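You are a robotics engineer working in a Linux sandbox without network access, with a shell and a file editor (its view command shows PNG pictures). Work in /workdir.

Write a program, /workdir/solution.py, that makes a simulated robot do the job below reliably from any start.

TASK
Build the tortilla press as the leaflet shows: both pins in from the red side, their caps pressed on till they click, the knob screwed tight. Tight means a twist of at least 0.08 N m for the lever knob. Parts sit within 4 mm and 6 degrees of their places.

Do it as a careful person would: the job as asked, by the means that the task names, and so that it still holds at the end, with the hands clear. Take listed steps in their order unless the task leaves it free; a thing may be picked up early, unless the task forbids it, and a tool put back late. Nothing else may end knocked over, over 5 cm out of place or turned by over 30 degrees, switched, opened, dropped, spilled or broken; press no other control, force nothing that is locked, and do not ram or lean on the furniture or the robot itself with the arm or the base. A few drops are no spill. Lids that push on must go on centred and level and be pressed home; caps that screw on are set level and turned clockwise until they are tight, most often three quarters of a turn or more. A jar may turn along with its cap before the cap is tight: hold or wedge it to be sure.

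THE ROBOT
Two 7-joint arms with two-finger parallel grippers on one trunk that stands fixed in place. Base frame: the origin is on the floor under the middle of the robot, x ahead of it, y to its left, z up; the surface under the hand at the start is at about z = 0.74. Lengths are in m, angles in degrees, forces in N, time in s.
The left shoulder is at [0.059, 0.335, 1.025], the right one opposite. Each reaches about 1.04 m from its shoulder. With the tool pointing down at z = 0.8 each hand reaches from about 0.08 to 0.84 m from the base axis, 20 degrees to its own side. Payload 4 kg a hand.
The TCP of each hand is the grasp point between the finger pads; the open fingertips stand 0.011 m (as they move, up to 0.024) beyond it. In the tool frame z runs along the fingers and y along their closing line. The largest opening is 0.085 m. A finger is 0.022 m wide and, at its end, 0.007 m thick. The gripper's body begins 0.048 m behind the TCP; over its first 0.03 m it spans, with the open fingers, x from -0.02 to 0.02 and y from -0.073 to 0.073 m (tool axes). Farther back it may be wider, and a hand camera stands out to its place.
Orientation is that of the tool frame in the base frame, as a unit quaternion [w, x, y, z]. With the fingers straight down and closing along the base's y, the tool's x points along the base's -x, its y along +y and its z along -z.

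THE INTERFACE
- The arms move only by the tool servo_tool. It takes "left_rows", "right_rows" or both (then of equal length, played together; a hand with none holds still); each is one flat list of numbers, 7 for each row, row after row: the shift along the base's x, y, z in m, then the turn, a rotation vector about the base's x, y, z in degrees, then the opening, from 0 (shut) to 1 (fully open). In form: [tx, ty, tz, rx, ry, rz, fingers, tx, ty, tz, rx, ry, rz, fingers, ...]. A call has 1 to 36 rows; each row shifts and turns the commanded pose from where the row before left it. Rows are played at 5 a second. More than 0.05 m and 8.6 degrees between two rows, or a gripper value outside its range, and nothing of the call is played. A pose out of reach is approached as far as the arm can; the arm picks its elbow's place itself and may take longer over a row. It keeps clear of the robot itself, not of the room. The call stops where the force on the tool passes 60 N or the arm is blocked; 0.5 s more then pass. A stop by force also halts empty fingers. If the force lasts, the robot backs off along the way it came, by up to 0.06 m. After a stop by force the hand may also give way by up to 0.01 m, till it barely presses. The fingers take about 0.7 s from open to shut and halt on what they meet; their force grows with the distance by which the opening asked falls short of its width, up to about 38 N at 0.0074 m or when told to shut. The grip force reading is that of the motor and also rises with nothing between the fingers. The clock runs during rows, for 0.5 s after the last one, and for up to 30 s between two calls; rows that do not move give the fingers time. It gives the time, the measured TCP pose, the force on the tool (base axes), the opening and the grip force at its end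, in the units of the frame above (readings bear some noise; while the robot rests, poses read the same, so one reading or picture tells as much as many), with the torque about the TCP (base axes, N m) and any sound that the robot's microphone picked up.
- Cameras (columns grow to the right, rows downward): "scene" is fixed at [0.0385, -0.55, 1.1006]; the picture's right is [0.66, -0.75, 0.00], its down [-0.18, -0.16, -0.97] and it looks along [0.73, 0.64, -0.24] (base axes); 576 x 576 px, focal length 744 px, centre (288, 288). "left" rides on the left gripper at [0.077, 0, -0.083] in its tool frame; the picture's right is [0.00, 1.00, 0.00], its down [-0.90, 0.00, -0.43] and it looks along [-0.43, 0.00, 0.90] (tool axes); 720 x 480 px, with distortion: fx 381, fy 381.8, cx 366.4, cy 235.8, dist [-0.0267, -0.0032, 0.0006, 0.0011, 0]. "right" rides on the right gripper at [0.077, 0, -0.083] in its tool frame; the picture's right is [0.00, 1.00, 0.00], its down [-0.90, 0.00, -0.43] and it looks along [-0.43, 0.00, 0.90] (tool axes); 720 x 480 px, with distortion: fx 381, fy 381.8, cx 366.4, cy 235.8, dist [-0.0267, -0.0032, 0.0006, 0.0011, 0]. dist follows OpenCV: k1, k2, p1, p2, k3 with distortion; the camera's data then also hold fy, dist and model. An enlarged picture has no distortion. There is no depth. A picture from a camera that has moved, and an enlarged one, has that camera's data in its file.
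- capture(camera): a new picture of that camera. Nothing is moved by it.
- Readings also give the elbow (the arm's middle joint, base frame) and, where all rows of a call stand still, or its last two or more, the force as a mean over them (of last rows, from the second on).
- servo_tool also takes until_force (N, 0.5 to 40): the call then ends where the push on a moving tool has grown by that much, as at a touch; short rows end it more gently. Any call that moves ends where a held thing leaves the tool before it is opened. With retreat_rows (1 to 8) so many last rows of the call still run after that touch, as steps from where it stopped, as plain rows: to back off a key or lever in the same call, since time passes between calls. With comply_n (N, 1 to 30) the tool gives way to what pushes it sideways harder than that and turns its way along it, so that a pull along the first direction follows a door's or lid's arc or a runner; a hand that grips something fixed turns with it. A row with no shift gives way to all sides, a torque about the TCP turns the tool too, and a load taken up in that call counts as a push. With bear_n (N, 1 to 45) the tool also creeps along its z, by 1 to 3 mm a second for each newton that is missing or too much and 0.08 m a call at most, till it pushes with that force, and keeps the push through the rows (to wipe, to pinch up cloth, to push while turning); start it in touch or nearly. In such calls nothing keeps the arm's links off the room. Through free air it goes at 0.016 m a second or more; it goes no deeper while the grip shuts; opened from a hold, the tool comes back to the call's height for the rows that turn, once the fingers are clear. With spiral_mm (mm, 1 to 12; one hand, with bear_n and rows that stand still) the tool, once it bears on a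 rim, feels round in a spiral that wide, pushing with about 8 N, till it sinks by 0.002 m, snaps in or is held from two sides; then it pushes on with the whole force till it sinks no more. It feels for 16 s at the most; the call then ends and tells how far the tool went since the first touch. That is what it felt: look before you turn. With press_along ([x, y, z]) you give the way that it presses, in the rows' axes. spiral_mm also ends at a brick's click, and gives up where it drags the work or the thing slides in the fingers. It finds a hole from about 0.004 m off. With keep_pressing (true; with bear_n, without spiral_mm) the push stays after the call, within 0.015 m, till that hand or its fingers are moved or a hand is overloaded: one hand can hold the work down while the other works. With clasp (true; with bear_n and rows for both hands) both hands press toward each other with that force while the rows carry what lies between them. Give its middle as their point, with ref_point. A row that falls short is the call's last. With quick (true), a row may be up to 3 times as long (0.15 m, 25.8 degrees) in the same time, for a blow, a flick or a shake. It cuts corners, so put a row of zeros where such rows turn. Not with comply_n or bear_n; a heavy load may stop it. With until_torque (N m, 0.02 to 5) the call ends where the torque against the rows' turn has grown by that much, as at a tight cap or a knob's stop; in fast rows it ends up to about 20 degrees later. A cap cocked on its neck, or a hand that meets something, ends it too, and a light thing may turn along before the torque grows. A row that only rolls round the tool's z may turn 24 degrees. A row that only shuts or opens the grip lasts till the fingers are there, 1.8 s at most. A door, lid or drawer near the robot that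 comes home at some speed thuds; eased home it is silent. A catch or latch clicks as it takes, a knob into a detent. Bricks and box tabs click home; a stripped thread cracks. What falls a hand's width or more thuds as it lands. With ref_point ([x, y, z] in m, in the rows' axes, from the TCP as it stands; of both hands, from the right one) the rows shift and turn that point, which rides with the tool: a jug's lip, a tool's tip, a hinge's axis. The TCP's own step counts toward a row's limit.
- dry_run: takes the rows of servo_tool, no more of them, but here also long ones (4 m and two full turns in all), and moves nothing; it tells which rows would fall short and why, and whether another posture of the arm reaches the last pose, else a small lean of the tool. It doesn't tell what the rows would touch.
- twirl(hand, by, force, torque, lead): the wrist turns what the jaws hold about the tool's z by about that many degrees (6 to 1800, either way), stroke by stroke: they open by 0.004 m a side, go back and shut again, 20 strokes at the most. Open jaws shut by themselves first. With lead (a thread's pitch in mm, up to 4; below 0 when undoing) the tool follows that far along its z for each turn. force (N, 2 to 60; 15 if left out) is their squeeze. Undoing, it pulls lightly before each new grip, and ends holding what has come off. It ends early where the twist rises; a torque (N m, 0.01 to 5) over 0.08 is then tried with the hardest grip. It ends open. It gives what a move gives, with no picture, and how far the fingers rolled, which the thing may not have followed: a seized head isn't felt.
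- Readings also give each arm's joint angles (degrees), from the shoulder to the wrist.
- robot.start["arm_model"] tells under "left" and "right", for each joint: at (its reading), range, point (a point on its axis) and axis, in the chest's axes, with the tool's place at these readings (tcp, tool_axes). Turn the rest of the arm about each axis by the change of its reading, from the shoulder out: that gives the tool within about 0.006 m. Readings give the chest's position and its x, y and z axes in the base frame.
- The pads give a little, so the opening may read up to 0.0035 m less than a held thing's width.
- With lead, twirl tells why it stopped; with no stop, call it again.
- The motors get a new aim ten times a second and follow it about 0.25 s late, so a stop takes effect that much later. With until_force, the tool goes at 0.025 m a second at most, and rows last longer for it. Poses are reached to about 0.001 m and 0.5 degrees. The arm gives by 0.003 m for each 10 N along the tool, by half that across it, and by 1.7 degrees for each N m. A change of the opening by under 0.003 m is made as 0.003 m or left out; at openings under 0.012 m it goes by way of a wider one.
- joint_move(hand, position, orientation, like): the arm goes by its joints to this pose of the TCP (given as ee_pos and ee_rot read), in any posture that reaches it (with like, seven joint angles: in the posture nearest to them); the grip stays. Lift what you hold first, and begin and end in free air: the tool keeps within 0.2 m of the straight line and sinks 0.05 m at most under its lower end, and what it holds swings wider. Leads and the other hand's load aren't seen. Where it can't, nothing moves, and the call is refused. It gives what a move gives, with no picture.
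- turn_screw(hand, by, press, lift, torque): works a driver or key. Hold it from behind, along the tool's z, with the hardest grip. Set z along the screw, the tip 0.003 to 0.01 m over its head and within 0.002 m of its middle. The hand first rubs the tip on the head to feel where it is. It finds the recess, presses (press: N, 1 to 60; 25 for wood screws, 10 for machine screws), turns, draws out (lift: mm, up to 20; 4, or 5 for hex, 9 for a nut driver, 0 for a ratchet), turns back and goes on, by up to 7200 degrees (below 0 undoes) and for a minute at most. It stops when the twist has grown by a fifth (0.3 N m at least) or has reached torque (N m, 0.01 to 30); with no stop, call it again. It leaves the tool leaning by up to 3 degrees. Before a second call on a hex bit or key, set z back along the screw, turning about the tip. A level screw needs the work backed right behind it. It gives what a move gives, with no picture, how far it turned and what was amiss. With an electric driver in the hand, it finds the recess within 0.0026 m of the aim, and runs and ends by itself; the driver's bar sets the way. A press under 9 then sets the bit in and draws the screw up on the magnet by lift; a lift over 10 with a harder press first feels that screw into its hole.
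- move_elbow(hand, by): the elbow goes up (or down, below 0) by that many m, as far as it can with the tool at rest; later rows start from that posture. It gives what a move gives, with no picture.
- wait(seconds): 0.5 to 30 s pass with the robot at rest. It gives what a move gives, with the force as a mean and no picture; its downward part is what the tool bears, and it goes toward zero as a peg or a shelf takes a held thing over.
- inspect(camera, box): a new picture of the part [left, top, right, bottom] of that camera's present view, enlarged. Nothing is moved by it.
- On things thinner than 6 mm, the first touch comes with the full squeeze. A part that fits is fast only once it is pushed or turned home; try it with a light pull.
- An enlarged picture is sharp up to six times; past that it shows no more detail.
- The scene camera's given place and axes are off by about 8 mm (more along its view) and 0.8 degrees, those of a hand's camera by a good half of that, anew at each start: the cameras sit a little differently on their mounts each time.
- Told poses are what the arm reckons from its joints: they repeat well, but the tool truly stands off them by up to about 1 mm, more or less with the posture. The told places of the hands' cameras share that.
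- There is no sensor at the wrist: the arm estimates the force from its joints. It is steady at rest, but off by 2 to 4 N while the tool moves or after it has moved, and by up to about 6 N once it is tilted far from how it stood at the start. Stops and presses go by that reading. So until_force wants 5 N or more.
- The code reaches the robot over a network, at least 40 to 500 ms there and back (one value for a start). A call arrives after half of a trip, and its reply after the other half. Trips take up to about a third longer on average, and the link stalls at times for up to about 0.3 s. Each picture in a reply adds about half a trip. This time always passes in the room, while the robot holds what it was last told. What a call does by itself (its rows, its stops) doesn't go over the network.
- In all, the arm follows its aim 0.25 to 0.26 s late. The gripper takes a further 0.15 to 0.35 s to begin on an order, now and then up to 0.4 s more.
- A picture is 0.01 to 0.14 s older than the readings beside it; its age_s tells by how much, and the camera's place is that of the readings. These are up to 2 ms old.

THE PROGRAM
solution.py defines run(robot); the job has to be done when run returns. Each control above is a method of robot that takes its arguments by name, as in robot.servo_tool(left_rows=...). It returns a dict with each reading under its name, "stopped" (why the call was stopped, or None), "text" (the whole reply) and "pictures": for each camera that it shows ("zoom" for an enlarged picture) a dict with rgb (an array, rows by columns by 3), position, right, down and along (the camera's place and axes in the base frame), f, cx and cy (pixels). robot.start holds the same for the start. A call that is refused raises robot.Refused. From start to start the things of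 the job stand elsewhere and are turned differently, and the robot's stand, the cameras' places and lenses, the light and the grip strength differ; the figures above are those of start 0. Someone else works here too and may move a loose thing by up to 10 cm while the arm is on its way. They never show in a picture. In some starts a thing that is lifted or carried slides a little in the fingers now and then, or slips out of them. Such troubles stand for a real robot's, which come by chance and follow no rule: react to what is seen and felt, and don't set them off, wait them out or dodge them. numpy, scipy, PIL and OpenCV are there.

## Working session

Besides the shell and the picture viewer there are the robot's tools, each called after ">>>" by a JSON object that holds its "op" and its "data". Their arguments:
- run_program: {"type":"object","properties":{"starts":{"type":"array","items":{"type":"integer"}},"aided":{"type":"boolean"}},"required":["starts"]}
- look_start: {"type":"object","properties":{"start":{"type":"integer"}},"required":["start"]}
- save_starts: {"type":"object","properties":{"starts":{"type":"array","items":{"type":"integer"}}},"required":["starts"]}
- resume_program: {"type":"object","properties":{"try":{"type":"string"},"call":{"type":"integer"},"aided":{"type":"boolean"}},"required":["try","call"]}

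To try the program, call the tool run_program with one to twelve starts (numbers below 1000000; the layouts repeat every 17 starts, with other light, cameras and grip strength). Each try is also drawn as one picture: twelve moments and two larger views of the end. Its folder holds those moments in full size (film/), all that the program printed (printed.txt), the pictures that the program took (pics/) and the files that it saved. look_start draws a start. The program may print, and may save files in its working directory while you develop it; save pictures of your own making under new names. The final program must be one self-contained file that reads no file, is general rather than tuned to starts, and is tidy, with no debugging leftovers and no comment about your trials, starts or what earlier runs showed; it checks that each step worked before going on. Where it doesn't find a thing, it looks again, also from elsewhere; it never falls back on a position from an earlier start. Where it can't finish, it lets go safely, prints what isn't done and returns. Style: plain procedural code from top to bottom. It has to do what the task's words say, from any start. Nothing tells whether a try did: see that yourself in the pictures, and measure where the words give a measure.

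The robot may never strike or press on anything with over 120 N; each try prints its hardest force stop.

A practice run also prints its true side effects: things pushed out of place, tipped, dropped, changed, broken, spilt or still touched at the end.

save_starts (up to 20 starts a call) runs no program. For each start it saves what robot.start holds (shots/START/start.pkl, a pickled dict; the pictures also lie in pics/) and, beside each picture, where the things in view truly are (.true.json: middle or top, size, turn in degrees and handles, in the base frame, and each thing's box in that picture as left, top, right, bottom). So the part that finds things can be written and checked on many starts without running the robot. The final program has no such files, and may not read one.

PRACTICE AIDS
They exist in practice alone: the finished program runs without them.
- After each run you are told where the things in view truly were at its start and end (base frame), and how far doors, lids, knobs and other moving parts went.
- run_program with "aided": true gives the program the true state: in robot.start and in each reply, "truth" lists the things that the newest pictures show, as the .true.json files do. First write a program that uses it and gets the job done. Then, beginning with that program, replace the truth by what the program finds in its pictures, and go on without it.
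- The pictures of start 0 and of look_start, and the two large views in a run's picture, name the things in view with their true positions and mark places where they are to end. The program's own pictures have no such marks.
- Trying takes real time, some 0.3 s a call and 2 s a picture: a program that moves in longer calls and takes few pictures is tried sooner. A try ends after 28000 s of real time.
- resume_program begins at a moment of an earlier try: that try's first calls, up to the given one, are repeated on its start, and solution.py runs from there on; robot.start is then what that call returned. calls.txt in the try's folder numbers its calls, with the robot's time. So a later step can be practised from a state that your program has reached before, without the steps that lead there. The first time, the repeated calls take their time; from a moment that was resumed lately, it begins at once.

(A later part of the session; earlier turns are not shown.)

>>> {"op": "run_program", "data": {"starts": [67,68,69,70,71,72,73,74,75,76,77,78]}}

```text
start 67: the program ran to its end; ended at 1668 s after 773 calls; force stops 0; side effects: none; picture: runs/045_start67/film.png
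truly, at the start (base frame, m): press base middle [0.719, 0.059, 0.761], turned -92.0 degrees; short press post middle [0.783, -0.143, 0.785], turned -92.0 degrees; short press post middle [0.728, -0.141, 0.785], turned -92.0 degrees; tall press post middle [0.78, -0.223, 0.8], turned -92.0 degrees; tall press post middle [0.725, -0.221, 0.8], turned -92.0 degrees; press plate middle [0.741, 0.315, 0.772], turned -92.0 degrees; press lever middle [0.605, 0.274, 0.766], turned -92.0 degrees; hinge pin middle [0.613, -0.129, 0.77], turned -92.0 degrees; hinge pin middle [0.612, -0.184, 0.77], turned -92.0 degrees; pin cap middle [0.648, -0.25, 0.768], turned -92.0 degrees; pin cap middle [0.583, -0.248, 0.768], turned -92.0 degrees; lever knob middle [0.585, -0.052, 0.766], turned -92.0 degrees; parts holder middle [0.681, -0.19, 0.76], turned -92.0 degrees; press kit board middle [0.689, 0.06, 0.744], turned -92.0 degrees
truly, at the end (base frame, m): press base middle [0.719, 0.059, 0.761], turned -92.0 degrees; short press post middle [0.742, 0.156, 0.789], turned -92.0 degrees; short press post middle [0.701, 0.157, 0.789], turned -92.0 degrees; tall press post middle [0.737, -0.04, 0.804], turned -92.0 degrees; tall press post middle [0.695, -0.038, 0.804], turned -92.0 degrees; press plate middle [0.719, 0.08, 0.798], turned -92.0 degrees; press lever middle [0.721, 0.076, 0.84], turned -92.0 degrees; hinge pin middle [0.721, 0.156, 0.807], turned -92.0 degrees; hinge pin middle [0.716, -0.039, 0.833], turned -92.0 degrees; pin cap middle [0.756, -0.04, 0.833], turned -92.0 degrees; pin cap middle [0.76, 0.155, 0.807], turned 88.0 degrees; lever knob middle [0.725, 0.19, 0.864], turned 37.0 degrees

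start 68: the program ran to its end; ended at 1782 s after 832 calls; force stops 0; side effects: none; picture: runs/045_start68/film.png
truly, at the start (base frame, m): press base middle [0.712, 0.07, 0.761], turned -89.0 degrees; short press post middle [0.785, -0.129, 0.785], turned -89.0 degrees; short press post middle [0.73, -0.13, 0.785], turned -89.0 degrees; tall press post middle [0.786, -0.209, 0.8], turned -89.0 degrees; tall press post middle [0.731, -0.21, 0.8], turned -89.0 degrees; press plate middle [0.724, 0.327, 0.772], turned -89.0 degrees; press lever middle [0.59, 0.28, 0.766], turned -89.0 degrees; hinge pin middle [0.615, -0.122, 0.77], turned -89.0 degrees; hinge pin middle [0.616, -0.177, 0.77], turned -89.0 degrees; pin cap middle [0.656, -0.242, 0.768], turned -89.0 degrees; pin cap middle [0.591, -0.242, 0.768], turned -89.0 degrees; lever knob middle [0.584, -0.047, 0.766], turned -89.0 degrees; press kit board middle [0.682, 0.07, 0.744], turned -89.0 degrees; parts holder middle [0.686, -0.18, 0.76], turned -89.0 degrees
truly, at the end (base frame, m): press base middle [0.713, 0.07, 0.761], turned -89.0 degrees; short press post middle [0.732, 0.168, 0.789], turned -90.0 degrees; short press post middle [0.69, 0.168, 0.789], turned -89.0 degrees; tall press post middle [0.735, -0.028, 0.804], turned -89.0 degrees; tall press post middle [0.693, -0.029, 0.804], turned 91.0 degrees; press plate middle [0.713, 0.091, 0.798], turned -89.0 degrees; press lever middle [0.712, 0.087, 0.84], turned -89.0 degrees; hinge pin middle [0.711, 0.168, 0.807], turned -90.0 degrees; hinge pin middle [0.714, -0.029, 0.833], turned -89.0 degrees; pin cap middle [0.754, -0.028, 0.833], turned 91.0 degrees; pin cap middle [0.751, 0.168, 0.807], turned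 90.0 degrees; lever knob middle [0.71, 0.201, 0.864], turned -146.0 degrees

start 69: the program ran to its end; ended at 1161 s after 545 calls; force stops 0; side effects: none; picture: runs/045_start69/film.png
truly, at the start (base frame, m): press base middle [0.71, 0.07, 0.761], turned -90.0 degrees; short press post middle [0.78, -0.13, 0.785], turned -90.0 degrees; short press post middle [0.725, -0.13, 0.785], turned -90.0 degrees; tall press post middle [0.78, -0.21, 0.8], turned -90.0 degrees; tall press post middle [0.725, -0.21, 0.8], turned -90.0 degrees; press plate middle [0.725, 0.326, 0.772], turned -90.0 degrees; press lever middle [0.59, 0.282, 0.766], turned -90.0 degrees; hinge pin middle [0.61, -0.121, 0.77], turned -90.0 degrees; hinge pin middle [0.61, -0.176, 0.77], turned -90.0 degrees; pin cap middle [0.649, -0.241, 0.768], turned -90.0 degrees; pin cap middle [0.584, -0.241, 0.768], turned -90.0 degrees; lever knob middle [0.58, -0.045, 0.766], turned -90.0 degrees; parts holder middle [0.68, -0.18, 0.76], turned -90.0 degrees; press kit board middle [0.68, 0.07, 0.744], turned -90.0 degrees
truly, at the end (base frame, m): press base middle [0.71, 0.07, 0.761], turned -90.0 degrees; short press post middle [0.731, 0.168, 0.789], turned -90.0 degrees; short press post middle [0.689, 0.168, 0.789], turned -90.0 degrees; tall press post middle [0.731, -0.028, 0.804], turned -90.0 degrees; tall press post middle [0.689, -0.028, 0.804], turned -90.0 degrees; press plate middle [0.71, 0.091, 0.798], turned -90.0 degrees; press lever middle [0.712, 0.088, 0.84], turned -90.0 degrees; hinge pin middle [0.71, 0.167, 0.807], turned -91.0 degrees; hinge pin middle [0.71, -0.028, 0.833], turned -90.0 degrees; pin cap middle [0.75, -0.028, 0.834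], turned -90.0 degrees; pin cap middle [0.75, 0.167, 0.807], turned -91.0 degrees; lever knob middle [0.712, 0.202, 0.864], turned -91.0 degrees

start 70: the program ran to its end; ended at 1568 s after 745 calls; force stops 0; side effects: none; picture: runs/045_start70/film.png
truly, at the start (base frame, m): press base middle [0.71, 0.07, 0.761], turned -90.0 degrees; short press post middle [0.78, -0.13, 0.785], turned -90.0 degrees; short press post middle [0.725, -0.13, 0.785], turned -90.0 degrees; tall press post middle [0.78, -0.21, 0.8], turned -90.0 degrees; tall press post middle [0.725, -0.21, 0.8], turned -90.0 degrees; press plate middle [0.725, 0.326, 0.772], turned -90.0 degrees; press lever middle [0.59, 0.282, 0.766], turned -90.0 degrees; hinge pin middle [0.61, -0.121, 0.77], turned -90.0 degrees; hinge pin middle [0.61, -0.176, 0.77], turned -90.0 degrees; pin cap middle [0.649, -0.241, 0.768], turned -90.0 degrees; pin cap middle [0.584, -0.241, 0.768], turned -90.0 degrees; lever knob middle [0.58, -0.045, 0.766], turned -90.0 degrees; press kit board middle [0.68, 0.07, 0.744], turned -90.0 degrees; parts holder middle [0.68, -0.18, 0.76], turned -90.0 degrees
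truly, at the end (base frame, m): press base middle [0.71, 0.07, 0.761], turned -90.0 degrees; short press post middle [0.731, 0.168, 0.789], turned -90.0 degrees; short press post middle [0.689, 0.168, 0.789], turned -90.0 degrees; tall press post middle [0.731, -0.028, 0.804], turned -90.0 degrees; tall press post middle [0.689, -0.028, 0.804], turned -90.0 degrees; press plate middle [0.712, 0.091, 0.798], turned -90.0 degrees; press lever middle [0.711, 0.086, 0.84], turned -90.0 degrees; hinge pin middle [0.71, 0.168, 0.807], turned -91.0 degrees; hinge pin middle [0.71, -0.028, 0.833], turned -90.0 degrees; pin cap middle [0.75, -0.028, 0.833], turned -90.0 degrees; pin cap middle [0.75, 0.167, 0.807], turned 89.0 degrees; lever knob middle [0.711, 0.201, 0.864], turned -93.0 degrees

start 71: the program ran to its end; ended at 1699 s after 777 calls; force stops 0; side effects: none; picture: runs/045_start71/film.png
truly, at the start (base frame, m): press base middle [0.708, 0.062, 0.761], turned -90.0 degrees; short press post middle [0.779, -0.138, 0.785], turned -90.0 degrees; short press post middle [0.724, -0.138, 0.785], turned -90.0 degrees; tall press post middle [0.779, -0.218, 0.8], turned -90.0 degrees; tall press post middle [0.724, -0.218, 0.8], turned -90.0 degrees; press plate middle [0.723, 0.318, 0.772], turned -90.0 degrees; press lever middle [0.588, 0.273, 0.766], turned -90.0 degrees; hinge pin middle [0.609, -0.129, 0.77], turned -90.0 degrees; hinge pin middle [0.609, -0.184, 0.77], turned -90.0 degrees; pin cap middle [0.648, -0.249, 0.768], turned -90.0 degrees; pin cap middle [0.583, -0.249, 0.768], turned -90.0 degrees; lever knob middle [0.578, -0.054, 0.766], turned -90.0 degrees; press kit board middle [0.678, 0.062, 0.744],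 turned -90.0 degrees; parts holder middle [0.679, -0.188, 0.76], turned -90.0 degrees
truly, at the end (base frame, m): press base middle [0.708, 0.062, 0.761], turned -90.0 degrees; short press post middle [0.729, 0.16, 0.789], turned -90.0 degrees; short press post middle [0.687, 0.16, 0.789], turned -90.0 degrees; tall press post middle [0.73, -0.036, 0.804], turned -90.0 degrees; tall press post middle [0.688, -0.037, 0.804], turned -90.0 degrees; press plate middle [0.708, 0.083, 0.798], turned -90.0 degrees; press lever middle [0.709, 0.078, 0.84], turned -90.0 degrees; hinge pin middle [0.707, 0.16, 0.807], turned -90.0 degrees; hinge pin middle [0.708, -0.036, 0.833], turned -90.0 degrees; pin cap middle [0.748, -0.036, 0.833], turned -90.0 degrees; pin cap middle [0.747, 0.16, 0.807], turned -90.0 degrees; lever knob middle [0.709, 0.192, 0.864], turned -99.0 degrees

start 72: the program ran to its end; ended at 2266 s after 913 calls; force stops 0; side effects: none; picture: runs/045_start72/film.png
truly, at the start (base frame, m): press base middle [0.71, 0.07, 0.761], turned -90.0 degrees; short press post middle [0.78, -0.13, 0.785], turned -90.0 degrees; short press post middle [0.725, -0.13, 0.785], turned -90.0 degrees; tall press post middle [0.78, -0.21, 0.8], turned -90.0 degrees; tall press post middle [0.725, -0.21, 0.8], turned -90.0 degrees; press plate middle [0.725, 0.326, 0.772], turned -90.0 degrees; press lever middle [0.59, 0.282, 0.766], turned -90.0 degrees; hinge pin middle [0.61, -0.121, 0.77], turned -90.0 degrees; hinge pin middle [0.61, -0.176, 0.77], turned -90.0 degrees; pin cap middle [0.649, -0.241, 0.768], turned -90.0 degrees; pin cap middle [0.584, -0.241, 0.768], turned -90.0 degrees; lever knob middle [0.58, -0.045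, 0.766], turned -90.0 degrees; parts holder middle [0.68, -0.18, 0.76], turned -90.0 degrees; press kit board middle [0.68, 0.07, 0.744], turned -90.0 degrees
truly, at the end (base frame, m): press base middle [0.71, 0.07, 0.761], turned -90.0 degrees; short press post middle [0.731, 0.168, 0.789], turned -90.0 degrees; short press post middle [0.689, 0.168, 0.789], turned 90.0 degrees; tall press post middle [0.731, -0.028, 0.804], turned -90.0 degrees; tall press post middle [0.689, -0.028, 0.804], turned -90.0 degrees; press plate middle [0.71, 0.091, 0.798], turned -90.0 degrees; press lever middle [0.71, 0.087, 0.84], turned -90.0 degrees; hinge pin middle [0.709, 0.167, 0.807], turned 90.0 degrees; hinge pin middle [0.709, -0.028, 0.833], turned -90.0 degrees; pin cap middle [0.749, -0.028, 0.833], turned -90.0 degrees; pin cap middle [0.749, 0.167, 0.807], turned 90.0 degrees; lever knob middle [0.71, 0.201, 0.864], turned -151.0 degrees

start 73: the program ran to its end; ended at 1952 s after 721 calls; force stops 0; side effects: tp pin1 on the floor; picture: runs/045_start73/film.png
truly, at the start (base frame, m): press base middle [0.712, 0.034, 0.761], turned -90.0 degrees; short press post middle [0.782, -0.166, 0.785], turned -90.0 degrees; short press post middle [0.727, -0.166, 0.785], turned -90.0 degrees; tall press post middle [0.782, -0.246, 0.8], turned -90.0 degrees; tall press post middle [0.727, -0.246, 0.8], turned -90.0 degrees; press plate middle [0.727, 0.291, 0.772], turned -90.0 degrees; press lever middle [0.592, 0.246, 0.766], turned -90.0 degrees; hinge pin middle [0.613, -0.157, 0.77], turned -90.0 degrees; hinge pin middle [0.613, -0.212, 0.77], turned -90.0 degrees; pin cap middle [0.651, -0.277, 0.768], turned -90.0 degrees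; pin cap middle [0.586, -0.277, 0.768], turned -90.0 degrees; lever knob middle [0.582, -0.081, 0.766], turned -90.0 degrees; parts holder middle [0.682, -0.216, 0.76], turned -90.0 degrees
truly, at the end (base frame, m): press base middle [0.712, 0.034, 0.761], turned -90.0 degrees; short press post middle [0.733, 0.133, 0.789], turned -90.0 degrees; short press post middle [0.691, 0.133, 0.789], turned -90.0 degrees; tall press post middle [0.733, -0.063, 0.804], turned -90.0 degrees; tall press post middle [0.691, -0.063, 0.804], turned -90.0 degrees; press plate middle [0.711, 0.056, 0.798], turned -90.0 degrees; press lever middle [0.712, 0.052, 0.84], turned -90.0 degrees; hinge pin middle [0.711, 0.133, 0.807], turned -91.0 degrees; hinge pin middle [0.469, -0.18, 0.007], turned 19.0 degrees; pin cap middle [0.651, -0.277, 0.768], turned -90.0 degrees; pin cap middle [0.751, 0.132, 0.807], turned -91.0 degrees; lever knob middle [0.582, -0.081, 0.766], turned -90.0 degrees; press kit board middle [0.682, 0.034, 0.744], turned -90.0 degrees; parts holder middle [0.682, -0.216, 0.76], turned -90.0 degrees
                    ^^^^^^^^^^^^^^^^^^^^^^^^^^
RuntimeError: the pin 2 is not found again

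start 74: the program ran to its end; ended at 1366 s after 621 calls; force stops 0; side effects: none; picture: runs/045_start74/film.png
truly, at the start (base frame, m): press base middle [0.71, 0.07, 0.761], turned -90.0 degrees; short press post middle [0.78, -0.13, 0.785], turned -90.0 degrees; short press post middle [0.725, -0.13, 0.785], turned -90.0 degrees; tall press post middle [0.78, -0.21, 0.8], turned -90.0 degrees; tall press post middle [0.725, -0.21, 0.8], turned -90.0 degrees; press plate middle [0.725, 0.326, 0.772], turned -90.0 degrees; press lever middle [0.59, 0.282, 0.766], turned -90.0 degrees; hinge pin middle [0.61, -0.121, 0.77], turned -90.0 degrees; hinge pin middle [0.61, -0.176, 0.77], turned -90.0 degrees; pin cap middle [0.649, -0.241, 0.768], turned -90.0 degrees; pin cap middle [0.584, -0.241, 0.768], turned -90.0 degrees; lever knob middle [0.58, -0.045, 0.766], turned -90.0 degrees; press kit board middle [0.68, 0.07, 0.744], turned -90.0 degrees; parts holder middle [0.68, -0.18, 0.76], turned -90.0 degrees
truly, at the end (base frame, m): press base middle [0.71, 0.07, 0.761], turned -90.0 degrees; short press post middle [0.731, 0.168, 0.789], turned -90.0 degrees; short press post middle [0.689, 0.168, 0.789], turned -90.0 degrees; tall press post middle [0.731, -0.028, 0.804], turned -90.0 degrees; tall press post middle [0.689, -0.028, 0.804], turned -90.0 degrees; press plate middle [0.71, 0.091, 0.798], turned -90.0 degrees; press lever middle [0.711, 0.086, 0.84], turned -90.0 degrees; hinge pin middle [0.709, 0.168, 0.807], turned -91.0 degrees; hinge pin middle [0.71, -0.028, 0.833], turned -90.0 degrees; pin cap middle [0.75, -0.028, 0.833], turned -90.0 degrees; pin cap middle [0.749, 0.168, 0.807], turned 89.0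 degrees; lever knob middle [0.71, 0.201, 0.864], turned -89.0 degrees

start 75: the program ran to its end; ended at 1865 s after 782 calls; force stops 0; side effects: none; picture: runs/045_start75/film.png
truly, at the start (base frame, m): press base middle [0.71, 0.07, 0.761], turned -90.0 degrees; short press post middle [0.78, -0.13, 0.785], turned -90.0 degrees; short press post middle [0.725, -0.13, 0.785], turned -90.0 degrees; tall press post middle [0.78, -0.21, 0.8], turned -90.0 degrees; tall press post middle [0.725, -0.21, 0.8], turned -90.0 degrees; press plate middle [0.725, 0.326, 0.772], turned -90.0 degrees; press lever middle [0.59, 0.282, 0.766], turned -90.0 degrees; hinge pin middle [0.61, -0.121, 0.77], turned -90.0 degrees; hinge pin middle [0.61, -0.176, 0.77], turned -90.0 degrees; pin cap middle [0.649, -0.241, 0.768], turned -90.0 degrees; pin cap middle [0.584, -0.241, 0.768], turned -90.0 degrees; lever knob middle [0.58, -0.045, 0.766], turned -90.0 degrees; press kit board middle [0.68, 0.07, 0.744], turned -90.0 degrees; parts holder middle [0.68, -0.18, 0.76], turned -90.0 degrees
truly, at the end (base frame, m): press base middle [0.71, 0.07, 0.761], turned -90.0 degrees; short press post middle [0.731, 0.168, 0.789], turned 90.0 degrees; short press post middle [0.689, 0.168, 0.789], turned -91.0 degrees; tall press post middle [0.731, -0.028, 0.804], turned -90.0 degrees; tall press post middle [0.689, -0.028, 0.804], turned -90.0 degrees; press plate middle [0.71, 0.092, 0.798], turned -90.0 degrees; press lever middle [0.71, 0.086, 0.84], turned -90.0 degrees; hinge pin middle [0.709, 0.168, 0.807], turned -90.0 degrees; hinge pin middle [0.71, -0.028, 0.833], turned -90.0 degrees; pin cap middle [0.75, -0.028, 0.833], turned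 -90.0 degrees; pin cap middle [0.749, 0.168, 0.807], turned 90.0 degrees; lever knob middle [0.71, 0.201, 0.864], turned -147.0 degrees

start 76: the program ran to its end; ended at 934 s after 353 calls; force stops 0; side effects: none; picture: runs/045_start76/film.png
truly, at the start (base frame, m): press base middle [0.711, 0.047, 0.761], turned -90.0 degrees; short press post middle [0.781, -0.153, 0.785], turned -90.0 degrees; short press post middle [0.726, -0.153, 0.785], turned -90.0 degrees; tall press post middle [0.782, -0.233, 0.8], turned -90.0 degrees; tall press post middle [0.727, -0.233, 0.8], turned -90.0 degrees; press plate middle [0.726, 0.304, 0.772], turned -90.0 degrees; press lever middle [0.591, 0.259, 0.766], turned -90.0 degrees; hinge pin middle [0.612, -0.144, 0.77], turned -90.0 degrees; hinge pin middle [0.612, -0.199, 0.77], turned -90.0 degrees; pin cap middle [0.651, -0.264, 0.768], turned -90.0 degrees; pin cap middle [0.586, -0.264, 0.768], turned -90.0 degrees; lever knob middle [0.581, -0.068, 0.766], turned -90.0 degrees; parts holder middle [0.682, -0.203, 0.76], turned -90.0 degrees; press kit board middle [0.681, 0.047, 0.744], turned -90.0 degrees
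truly, at the end (base frame, m): press base middle [0.711, 0.047, 0.761], turned -90.0 degrees; short press post middle [0.732, 0.145, 0.789], turned -90.0 degrees; short press post middle [0.69, 0.146, 0.789], turned -90.0 degrees; tall press post middle [0.733, -0.051, 0.804], turned -89.0 degrees; tall press post middle [0.69, -0.051, 0.804], turned -90.0 degrees; press plate middle [0.711, 0.069, 0.798], turned -90.0 degrees; press lever middle [0.591, 0.259, 0.766], turned -90.0 degrees; hinge pin middle [0.609, 0.014, 0.779], turned -100.0 degrees; hinge pin middle [0.612, -0.199, 0.77], turned -90.0 degrees; pin cap middle [0.651, -0.264, 0.768], turned -90.0 degrees; pin cap middle [0.586, -0.264, 0.768], turned -90.0 degrees; lever knob middle [0.581, -0.068, 0.766], turned -90.0 degrees; press kit board middle [0.681, 0.047, 0.744], turned -90.0 degrees; parts holder middle [0.682, -0.203, 0.76], turned -90.0 degrees; press leaflet middle [0.962, 0.03, 0.873], turned -80.0 degrees
                    ^^^^^^^^^^^^^^^^^^^^^^^^^^
RuntimeError: the pin 1 is not found again

start 77: the program ran to its end; ended at 1327 s after 575 calls; force stops 0; side effects: none; picture: runs/045_start77/film.png
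truly, at the start (base frame, m): press base middle [0.71, 0.07, 0.761], turned -90.0 degrees; short press post middle [0.78, -0.13, 0.785], turned -90.0 degrees; short press post middle [0.725, -0.13, 0.785], turned -90.0 degrees; tall press post middle [0.78, -0.21, 0.8], turned -90.0 degrees; tall press post middle [0.725, -0.21, 0.8], turned -90.0 degrees; press plate middle [0.725, 0.326, 0.772], turned -90.0 degrees; press lever middle [0.59, 0.282, 0.766], turned -90.0 degrees; hinge pin middle [0.61, -0.121, 0.77], turned -90.0 degrees; hinge pin middle [0.61, -0.176, 0.77], turned -90.0 degrees; pin cap middle [0.649, -0.241, 0.768], turned -90.0 degrees; pin cap middle [0.584, -0.241, 0.768], turned -90.0 degrees; lever knob middle [0.58, -0.045, 0.766], turned -90.0 degrees; press kit board middle [0.68, 0.07, 0.744], turned -90.0 degrees; parts holder middle [0.68, -0.18, 0.76], turned -90.0 degrees
truly, at the end (base frame, m): press base middle [0.71, 0.07, 0.761], turned -90.0 degrees; short press post middle [0.731, 0.168, 0.789], turned -90.0 degrees; short press post middle [0.689, 0.168, 0.789], turned -90.0 degrees; tall press post middle [0.731, -0.028, 0.804], turned -90.0 degrees; tall press post middle [0.689, -0.028, 0.804], turned -90.0 degrees; press plate middle [0.71, 0.092, 0.798], turned -90.0 degrees; press lever middle [0.711, 0.087, 0.84], turned -90.0 degrees; hinge pin middle [0.71, 0.168, 0.807], turned 90.0 degrees; hinge pin middle [0.71, -0.028, 0.833], turned -90.0 degrees; pin cap middle [0.75, -0.028, 0.833], turned -90.0 degrees; pin cap middle [0.75, 0.168, 0.807], turned -90.0 degrees; lever knob middle [0.712, 0.202, 0.864], turned -129.0 degrees

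start 78: the program ran to its end; ended at 1317 s after 545 calls; force stops 0; side effects: none; picture: runs/045_start78/film.png
truly, at the start (base frame, m): press base middle [0.713, 0.054, 0.761], turned -91.0 degrees; short press post middle [0.781, -0.147, 0.785], turned -91.0 degrees; short press post middle [0.726, -0.146, 0.785], turned -91.0 degrees; tall press post middle [0.78, -0.227, 0.8], turned -91.0 degrees; tall press post middle [0.725, -0.226, 0.8], turned -91.0 degrees; press plate middle [0.73, 0.31, 0.772], turned -91.0 degrees; press lever middle [0.595, 0.267, 0.766], turned -91.0 degrees; hinge pin middle [0.612, -0.136, 0.77], turned -91.0 degrees; hinge pin middle [0.611, -0.191, 0.77], turned -91.0 degrees; pin cap middle [0.649, -0.256, 0.768], turned -91.0 degrees; pin cap middle [0.584, -0.256, 0.768], turned -91.0 degrees; lever knob middle [0.582, -0.06, 0.766], turned -91.0 degrees; parts holder middle [0.681, -0.196, 0.76], turned -91.0 degrees; press kit board middle [0.683, 0.054, 0.744], turned -91.0 degrees
truly, at the end (base frame, m): press base middle [0.713, 0.054, 0.761], turned -91.0 degrees; short press post middle [0.735, 0.152, 0.789], turned 89.0 degrees; short press post middle [0.693, 0.152, 0.789], turned -91.0 degrees; tall press post middle [0.69, -0.088, 0.757], turned -90.0 degrees; tall press post middle [0.725, -0.226, 0.8], turned -91.0 degrees; press plate middle [0.73, 0.31, 0.772], turned -91.0 degrees; press lever middle [0.595, 0.267, 0.766], turned -91.0 degrees; hinge pin middle [0.612, -0.136, 0.77], turned -91.0 degrees; hinge pin middle [0.611, -0.191, 0.77], turned -91.0 degrees; pin cap middle [0.649, -0.256, 0.768], turned -91.0 degrees; pin cap middle [0.584, -0.256, 0.768],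 turned -91.0 degrees; lever knob middle [0.582, -0.06, 0.766], turned -91.0 degrees
Giving up, as the tall post 1 could not be mounted. Not done: tall post 1, tall post 2, plate, pin 1, cap 1, l
```

```bash
cd /workdir && for s in 73 76 78; do d=runs/045_start$s; echo "--- $d"; grep -n "^!!\|INJECT\|== end\|confirm\| plan \|== mount" $d/dev.txt | cut -c1-190 | tail -34; done; for d in runs/045_*; do echo $d $(grep -c INJECT $d/dev.txt) $(grep -c "slipped" $d/dev.txt) $(grep -c "not where" $d/dev.txt) $(grep -c "^!!" $d/dev.txt); done
```

```text
--- runs/045_start73
197:    plan short post 2 left 32 pick [687.7, 62.0, 802.0] z [ 0.   -0.5  -0.87] to PLACE z [ 0.87 -0.   -0.5 ]
241:== mount tall post 1 after call 153
242:    plan tall post 1 right 32 pick [777.0, -246.6, 842.7] z [ 0.42 -0.01 -0.91] to PLACE z [ 0.42 -0.   -0.91]
286:== mount tall post 2 after call 178
287:    plan tall post 2 right 32 pick [722.2, -245.9, 842.7] z [ 0.41 -0.01 -0.91] to PLACE z [ 0.42 -0.   -0.91]
328:== mount plate after call 202
329:    plan plate left 22 pick [727.3, 280.7, 797.8] z [-0.   -0.21 -0.98] to PLACE z [-0.   -0.21 -0.98]
376:== mount pin 1 after call 231
377:    plan pin 1 right 20 pick [559.7, -157.6, 787.0] z [ 0.43 -0.   -0.9 ] to PLACE z [ 0.42 -0.   -0.91]
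436:== mount cap 1 after call 264
437:    plan cap 1 right 20 pick [587.3, -277.5, 789.1] z [ 0.34 -0.   -0.94] to PLACE z [ 0.34  0.38 -0.86]
453:  INJECTED DROP
455:!! Starting afresh, as the cap 1 slipped out of the right hand.
501:    confirm cap 1 True at [674.0, -254.5, 769.2, -68.9, -166.2, 0.0] zaxis [-0.  0. -1.]
503:    plan cap 1 right 20 pick [672.3, -238.3, 780.4] z [ 0.07 -0.7  -0.71] to [583.0, 53.4, 758.0, 0.0, 90.0, 0.0] z [ 0.71 -0.   -0.71]
525:!! Starting afresh, as the cap 1 cannot be gripped that way.
576:    confirm cap 1 True at [673.7, -254.4, 769.1, 166.3, -68.9, -0.1] zaxis [-0. -0. -1.]
578:    plan cap 1 left 20 pick [672.1, -238.2, 780.4] z [ 0.07 -0.7  -0.71] to [583.0, 53.4, 758.0, 0.0, 90.0, 0.0] z [ 0.71 -0.   -0.71]
600:!! Starting afresh, as the cap 1 cannot be gripped that way.
645:    confirm cap 1 True at [673.6, -254.2, 769.0, 158.2, -85.7, -0.1] zaxis [-0. -0. -1.]
647:    plan cap 1 right 20 pick [673.6, -254.2, 782.0] z [-0. -0. -1.] to [592.0, 53.4, 766.0, 127.3, 127.3, 0.0] z [ 0. -0. -1.]
679:    plan cap 1 left 20 pick [584.7, 39.5, 775.7] z [ 0.35  0.61 -0.71] to [583.0, 53.4, 758.0, 0.0, 90.0, 0.0] z [ 0.71 -0.   -0.71]
711:    plan cap 1 right 20 pick [591.7, 52.4, 778.2] z [ 0.35 -0.   -0.94] to PLACE z [ 0.34  0.38 -0.86]
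797:== mount lever after call 528
798:    plan lever left 22 pick [592.6, 203.6, 778.0] z [-0.   -0.42 -0.91] to PLACE z [-0.   -0.42 -0.91]
841:== mount pin 2 after call 553
842:    plan pin 2 right 20 pick [559.6, -212.4, 787.6] z [ 0.42 -0.   -0.91] to PLACE z [ 0.42 -0.   -0.91]
858:  INJECTED DROP
860:!! Starting afresh, as the pin 2 slipped out of the right hand.
916:    confirm pin 2 False at [625.0, -3.5, 790.4, 68.9, 77.4, -69.9] zaxis [ 0.02 -1.   -0.08]
975:    confirm pin 2 False at [639.2, -84.8, 779.3, 2.3, 94.9, -2.0] zaxis [ 1.   -0.05 -0.09]
1058:    confirm pin 2 False at [763.3, 42.3, 802.6, -43.7, 95.1, 72.0] zaxis [ 0.29  0.95 -0.09]
1151:    confirm pin 2 False at [635.6, 71.6, 781.5, -82.0, 54.6, 48.6] zaxis [ 0.03  1.   -0.08]
1217:== end 716 cpu 335
--- runs/045_start76
55:== mount short post 1 after call 32
56:    plan short post 1 right 32 pick [773.9, -153.6, 812.5] z [ 0.61 -0.   -0.79] to PLACE z [ 0.62 -0.   -0.79]
101:== mount short post 2 after call 58
102:    plan short post 2 right 32 pick [719.3, -152.9, 812.4] z [ 0.62 -0.   -0.79] to PLACE z [ 0.62 -0.   -0.79]
142:== mount tall post 1 after call 81
143:    plan tall post 1 right 32 pick [776.8, -233.4, 842.7] z [ 0.42 -0.   -0.91] to PLACE z [ 0.42 -0.   -0.91]
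185:== mount tall post 2 after call 104
186:    plan tall post 2 right 32 pick [721.2, -232.7, 842.5] z [ 0.43 -0.01 -0.9 ] to PLACE z [ 0.42 -0.   -0.91]
227:== mount plate after call 128
228:    plan plate left 22 pick [727.6, 294.0, 797.8] z [-0.   -0.21 -0.98] to PLACE z [-0.   -0.21 -0.98]
275:== mount pin 1 after call 157
276:    plan pin 1 right 20 pick [560.2, -143.8, 787.1] z [ 0.42 -0.   -0.91] to PLACE z [ 0.42 -0.   -0.91]
292:  INJECTED DROP
294:!! Starting afresh, as the pin 1 slipped out of the right hand.
342:    confirm pin 1 False at [642.6, -24.9, 786.6, 24.5, 92.8, 32.2] zaxis [ 0.99  0.11 -0.07]
372:    confirm pin 1 False at [624.3, 126.8, 792.5, 65.8, 82.5, -74.5] zaxis [ 0.02 -1.   -0.09]
400:    confirm pin 1 False at [582.5, -210.8, 758.7, 3.3, 89.1, 3.6] zaxis [1.   0.   0.01]
561:    confirm pin 1 False at [670.7, 52.5, 796.6, 95.2, 46.7, -76.4] zaxis [-0.43 -0.9  -0.09]
615:    confirm pin 1 False at [582.1, 17.8, 762.9, -26.6, 94.5, 41.6] zaxis [ 0.72  0.68 -0.09]
641:    confirm pin 1 False at [634.8, -0.9, 782.7, 71.4, 71.0, -67.5] zaxis [ 0.   -1.   -0.05]
703:== end 352 cpu 248
--- runs/045_start78
71:  INJECTED DROP
73:!! Starting afresh, as the short post 1 slipped out of the right hand.
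115:    confirm short post 1 True at [785.4, -158.2, 775.7, 123.3, 8.2, -123.4] zaxis [-0.99 -0.13  0.  ]
117:    plan short post 1 right 32 pick [757.7, -161.9, 797.9] z [ 0.26  0.03 -0.97] to [699.5, 65.6, 783.0, 100.8, 41.8, -100.8] z [ 0.18  0.18 -0.97]
149:    plan short post 1 right 32 pick [672.5, 37.9, 804.9] z [ 0.18  0.18 -0.97] to [688.5, 70.1, 783.0, 69.3, 69.3, -69.3] z [ 0.    0.26 -0.97]
178:    plan short post 1 right 32 pick [689.2, 26.2, 804.3] z [ 0.    0.5  -0.87] to PLACE z [ 0.87 -0.01 -0.5 ]
223:== mount short post 2 after call 147
224:    plan short post 2 right 32 pick [716.4, -145.3, 812.2] z [ 0.65 -0.   -0.76] to PLACE z [ 0.62 -0.01 -0.79]
241:  INJECTED DROP
281:== mount tall post 1 after call 182
282:    plan tall post 1 right 32 pick [776.6, -226.1, 843.1] z [ 0.42 -0.   -0.91] to PLACE z [ 0.42 -0.   -0.91]
297:  INJECTED DROP
299:!! Starting afresh, as the tall post 1 slipped out of the right hand.
344:    confirm tall post 1 True at [720.8, -87.7, 757.6, 127.2, 0.4, -127.3] zaxis [-1. -0.  0.]
346:!! Starting afresh, as no grip is found for the tall post 1.
389:    confirm tall post 1 True at [720.8, -87.7, 757.7, 127.2, 0.4, -127.3] zaxis [-1. -0.  0.]
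391:!! Starting afresh, as no grip is found for the tall post 1.
433:    confirm tall post 1 True at [720.9, -87.5, 757.8, 127.2, 0.4, -127.3] zaxis [-1. -0.  0.]
435:!! Starting afresh, as no grip is found for the tall post 1.
477:    confirm tall post 1 True at [720.9, -87.6, 757.8, 127.2, 0.4, -127.3] zaxis [-1. -0.  0.]
479:!! Starting afresh, as no grip is found for the tall post 1.
522:    confirm tall post 1 True at [720.8, -87.6, 757.8, 127.2, 0.4, -127.3] zaxis [-1. -0.  0.]
524:!! Starting afresh, as no grip is found for the tall post 1.
567:    confirm tall post 1 True at [720.8, -87.8, 757.9, 127.2, 0.4, -127.3] zaxis [-1. -0.  0.]
569:!! Starting afresh, as no grip is found for the tall post 1.
611:    confirm tall post 1 True at [720.7, -87.8, 758.1, 127.2, 0.5, -127.2] zaxis [-1. -0.  0.]
613:!! Starting afresh, as no grip is found for the tall post 1.
655:    confirm tall post 1 True at [721.1, -87.8, 757.8, 127.2, 0.4, -127.3] zaxis [-1. -0.  0.]
657:!! Starting afresh, as no grip is found for the tall post 1.
699:    confirm tall post 1 True at [720.7, -87.5, 758.0, 127.2, 0.4, -127.2] zaxis [-1. -0.  0.]
701:!! Starting afresh, as no grip is found for the tall post 1.
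743:    confirm tall post 1 True at [720.6, -87.4, 758.1, 127.2, 0.5, -127.2] zaxis [-1. -0.  0.]
745:!! Giving up, as the tall post 1 could not be mounted. Not done: tall post 1, tall post 2, plate, pin 1, cap 1, lever, pin 2, cap 2, knob.
752:== end 538 cpu 88
runs/045_start67 3 4 0 4
runs/045_start68 4 4 0 5
runs/045_start69 1 1 0 1
runs/045_start70 4 4 0 4
runs/045_start71 5 5 0 6
runs/045_start72 6 8 0 8
runs/045_start73 3 5 0 5
runs/045_start74 3 3 0 3
runs/045_start75 4 5 0 5
runs/045_start76 1 3 0 1
runs/045_start77 2 2 0 2
runs/045_start78 3 2 0 12
```

```bash
cd /workdir && sed -n 286,345p runs/045_start76/dev.txt | cut -c1-150; echo; sed -n 850,862p runs/045_start73/dev.txt | cut -c1-150; cat v.py mont.py
```

```text
    feel left 0.5
  [164] capture right
    settle holder 0.88 at [682.1, -203.2, 747.9, -0.0, -0.0, -0.2]
    settle pin 1 0.85 at [581.7, -143.7, 769.6, -0.2, 90.1, 0.2]
  [165] 290s r [559.6, -143.8, 786.9] F[1.6, 0.2, 3.0] w20.0
  [166] 292s r [559.8, -144.2, 810.8] F[2.0, 0.1, -0.5] w20.0
  INJECTED DROP
  [167] 297s r [562.6, 47.8, 834.1] F[3.5, -0.9, 1.9] w0.0
!! Starting afresh, as the pin 1 slipped out of the right hand.
  [168] 298s l [708.6, 56.3, 895.6] F[0.2, -0.3, -1.3] w34.4
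  [169] 299s r [562.7, 47.8, 864.6] F[1.9, -0.1, -1.5] w0.0
  [170] 305s r [419.8, -499.5, 999.3] F[1.7, 1.1, -0.4] w0.0 q[9, 0, 49, 125, -32, 36, 63]
  [171] 306s l [670.5, 73.1, 999.0] F[0.7, -1.6, -0.1] w84.8
  [172] 313s l [530.4, 47.2, 1000.2] F[-0.4, -0.4, 0.0] w84.8 q[56, 21, 20, 99, 18, 39, -50]
  [173] 315s l [530.3, 48.1, 954.7] F[1.8, -0.8, 1.5] w84.8
  [174] capture left
  [175] 316s l [530.0, 48.2, 999.6] F[-1.1, -1.0, -0.3] w84.8
  [176] 324s l [558.2, 204.4, 999.9] F[1.1, 0.9, -2.6] w84.8 q[-60, 61, -80, 106, 5, 31, 71]
  [177] 326s l [557.5, 205.6, 887.7] F[1.0, 0.1, -3.1] w84.8
  [178] capture left
  [179] 328s l [557.4, 205.9, 999.8] F[0.9, -1.1, -2.4] w84.8
  [180] 332s l [419.6, 500.2, 999.8] F[-0.2, -0.6, 2.1] w84.8 q[-52, 1, -13, 123, -32, 36, 63]
  [181] 333s l [420.8, 499.8, 999.8] F[-0.6, 0.4, -0.3] w84.8
  [182] 335s r [419.8, -499.5, 999.4] F[0.0, 0.4, 1.0] w85.1
  [183] 340s r [501.1, -89.2, 1000.3] F[2.4, 0.1, -0.6] w85.1 q[-32, 29, -49, 137, 38, -35, 5]
  [184] 342s r [500.6, -88.2, 866.6] F[2.4, 1.1, 0.8] w85.1
  [185] capture right
    settle base 0.91 at [712.1, 46.5, 774.1, 0.0, 0.0, -0.1]
    settle holder 0.82 at [682.1, -203.2, 747.7, -0.0, 0.0, 0.0]
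    settle holder 0.83 at [682.1, -203.2, 747.7, -0.0, 0.0, 0.0]
    settle knob 0.78 at [581.4, -68.7, 748.0, 0.0, -0.0, -0.2]
    settle pin 1 0.03 at [584.6, 49.4, 816.4, 1.0, 87.6, -0.9]
    settle pin 1 0.51 at [632.3, -18.8, 796.9, -0.0, 88.6, 0.2]
  [186] 347s r [500.7, -88.7, 998.9] F[0.2, 0.7, -2.6] w85.1
  [187] 352s r [577.5, -19.1, 1000.0] F[2.5, -0.6, 0.2] w85.1 q[43, 27, 3, 88, 26, 44, -55]
  [188] 354s r [576.7, -18.8, 983.4] F[2.1, 0.3, 1.5] w85.1
  [189] inspect right
  [190] 355s r [576.7, -18.3, 999.1] F[2.4, 0.5, 0.1] w85.1
  [191] 362s r [606.0, -176.0, 999.9] F[0.0, 0.3, -1.1] w85.1 q[-52, 63, -78, 98, 8, 32, 67]
  [192] 364s r [605.1, -173.7, 915.1] F[2.1, 1.3, 0.8] w85.1
  [193] inspect right
  [194] 366s r [605.4, -174.1, 1000.3] F[0.0, 1.8, -1.2] w85.1
  [195] 370s r [419.5, -500.2, 999.8] F[1.7, -0.8, 0.5] w85.1 q[-53, 1, -13, 123, -33, 36, 64]
  [196] 372s r [420.9, -499.3, 999.6] F[2.1, -0.3, 0.5] w85.1
  [197] 373s l [420.8, 499.9, 999.8] F[-2.2, -0.7, 0.9] w84.8
  [198] 378s l [547.6, 118.5, 999.8] F[1.8, -1.4, -2.2] w84.8 q[-37, 33, -49, 129, 52, -30, -5]
  [199] 380s l [547.6, 118.2, 898.6] F[-0.8, -1.0, -2.2] w84.8
  [200] inspect left
    settle pin 1 0.19 at [629.9, -19.7, 795.8, 0.3, 88.6, -0.2]
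    hunt pin 1 18 0 0 cpu 34
    settle pin 1 0.25 at [630.1, -19.8, 794.4, 0.3, 87.9, -0.1]
    settle pin 1 0.27 at [630.0, -19.9, 792.8, 0.2, 89.2, -0.1]
    hunt pin 1 18 20 1 cpu 35
    settle pin 1 0.32 at [642.4, -25.3, 783.3, 25.2, 82.6, 35.6]
    settle pin 1 0.35 at [642.6, -26.2, 783.4, 24.4, 86.3, 36.6]
    settle pin 1 0.47 at [642.6, -24.9, 786.6, 24.5, 92.8, 32.2]
    confirm pin 1 False at [642.6, -24.9, 786.6, 24.5, 92.8, 32.2] zaxis [ 0.99  0.11 -0.07]
    hunt pin 1 60 0 0 cpu 37
    hunt pin 1 60 12 0 cpu 38
    hunt pin 1 60 25 0 cpu 40

  [558] 1362s r [560.2, -212.2, 825.2] F[3.3, 1.1, 0.5] w31.6
  [559] 1365s r [559.8, -212.2, 787.9] F[2.2, -0.4, 0.1] w31.6
    feel left 0.8
  [560] capture right
    settle holder 0.91 at [682.6, -216.7, 747.6, -0.0, -0.0, -0.1]
    settle pin 2 0.84 at [582.3, -212.3, 770.0, -0.3, 90.3, 0.3]
  [561] 1368s r [559.9, -212.2, 787.9] F[2.3, -0.6, 0.5] w19.6
  [562] 1369s r [560.1, -212.3, 812.7] F[2.8, -0.2, 0.5] w19.6
  INJECTED DROP
  [563] 1374s r [564.1, -119.3, 851.4] F[2.3, 0.3, 1.0] w0.0 heard: thud
!! Starting afresh, as the pin 2 slipped out of the right hand.
  [564] 1375s l [711.6, 9.2, 922.9] F[0.2, 0.5, -2.7] w34.4
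  [565] 1377s r [563.8, -119.2, 881.5] F[3.1, 1.1, -0.4] w0.0
"""v.py run n1 n2 ... : pictures at these calls with the model as it stood after being processed"""
from devlib import *
L=rlog(sys.argv[1]); by={e[6]:i for i,e in enumerate(L)}; ims=[]
for n in sys.argv[2:]:
    i=by[int(n)]; j=i+1
    while j<len(L)-1 and L[j][0] in('capture','inspect'): j+=1
    state(L[min(j,len(L)-1)]); s=shot_of(L[i]); ims.append(draw(s))
mont(ims,'pics/m0.png',cols=2,w=720,gain=False,labels=sys.argv[2:])
import numpy as np,cv2
def mont(ims,path,cols=2,w=720,labels=None,gain=True):
    hs=[]
    out=[]
    for i,im in enumerate(ims):
        im=np.ascontiguousarray(im)
        if gain:
            im=np.clip(255*(im/max(np.percentile(im,99.5),1))**0.8,0,255).astype(np.uint8)
        im=cv2.resize(im,(w,int(im.shape[0]*w/im.shape[1])),interpolation=cv2.INTER_AREA)
        if labels: cv2.putText(im,str(labels[i]),(5,18),0,0.55,(255,255,255),1)
        out.append(im)
    h=max(o.shape[0] for o in out); rows=(len(out)+cols-1)//cols
    W=np.zeros((rows*h,cols*w,3),np.uint8)
    for i,o in enumerate(out): W[(i//cols)*h:(i//cols)*h+o.shape[0],(i%cols)*w:(i%cols+1)*w]=o
    cv2.imwrite(path,W[:,:,::-1])
```

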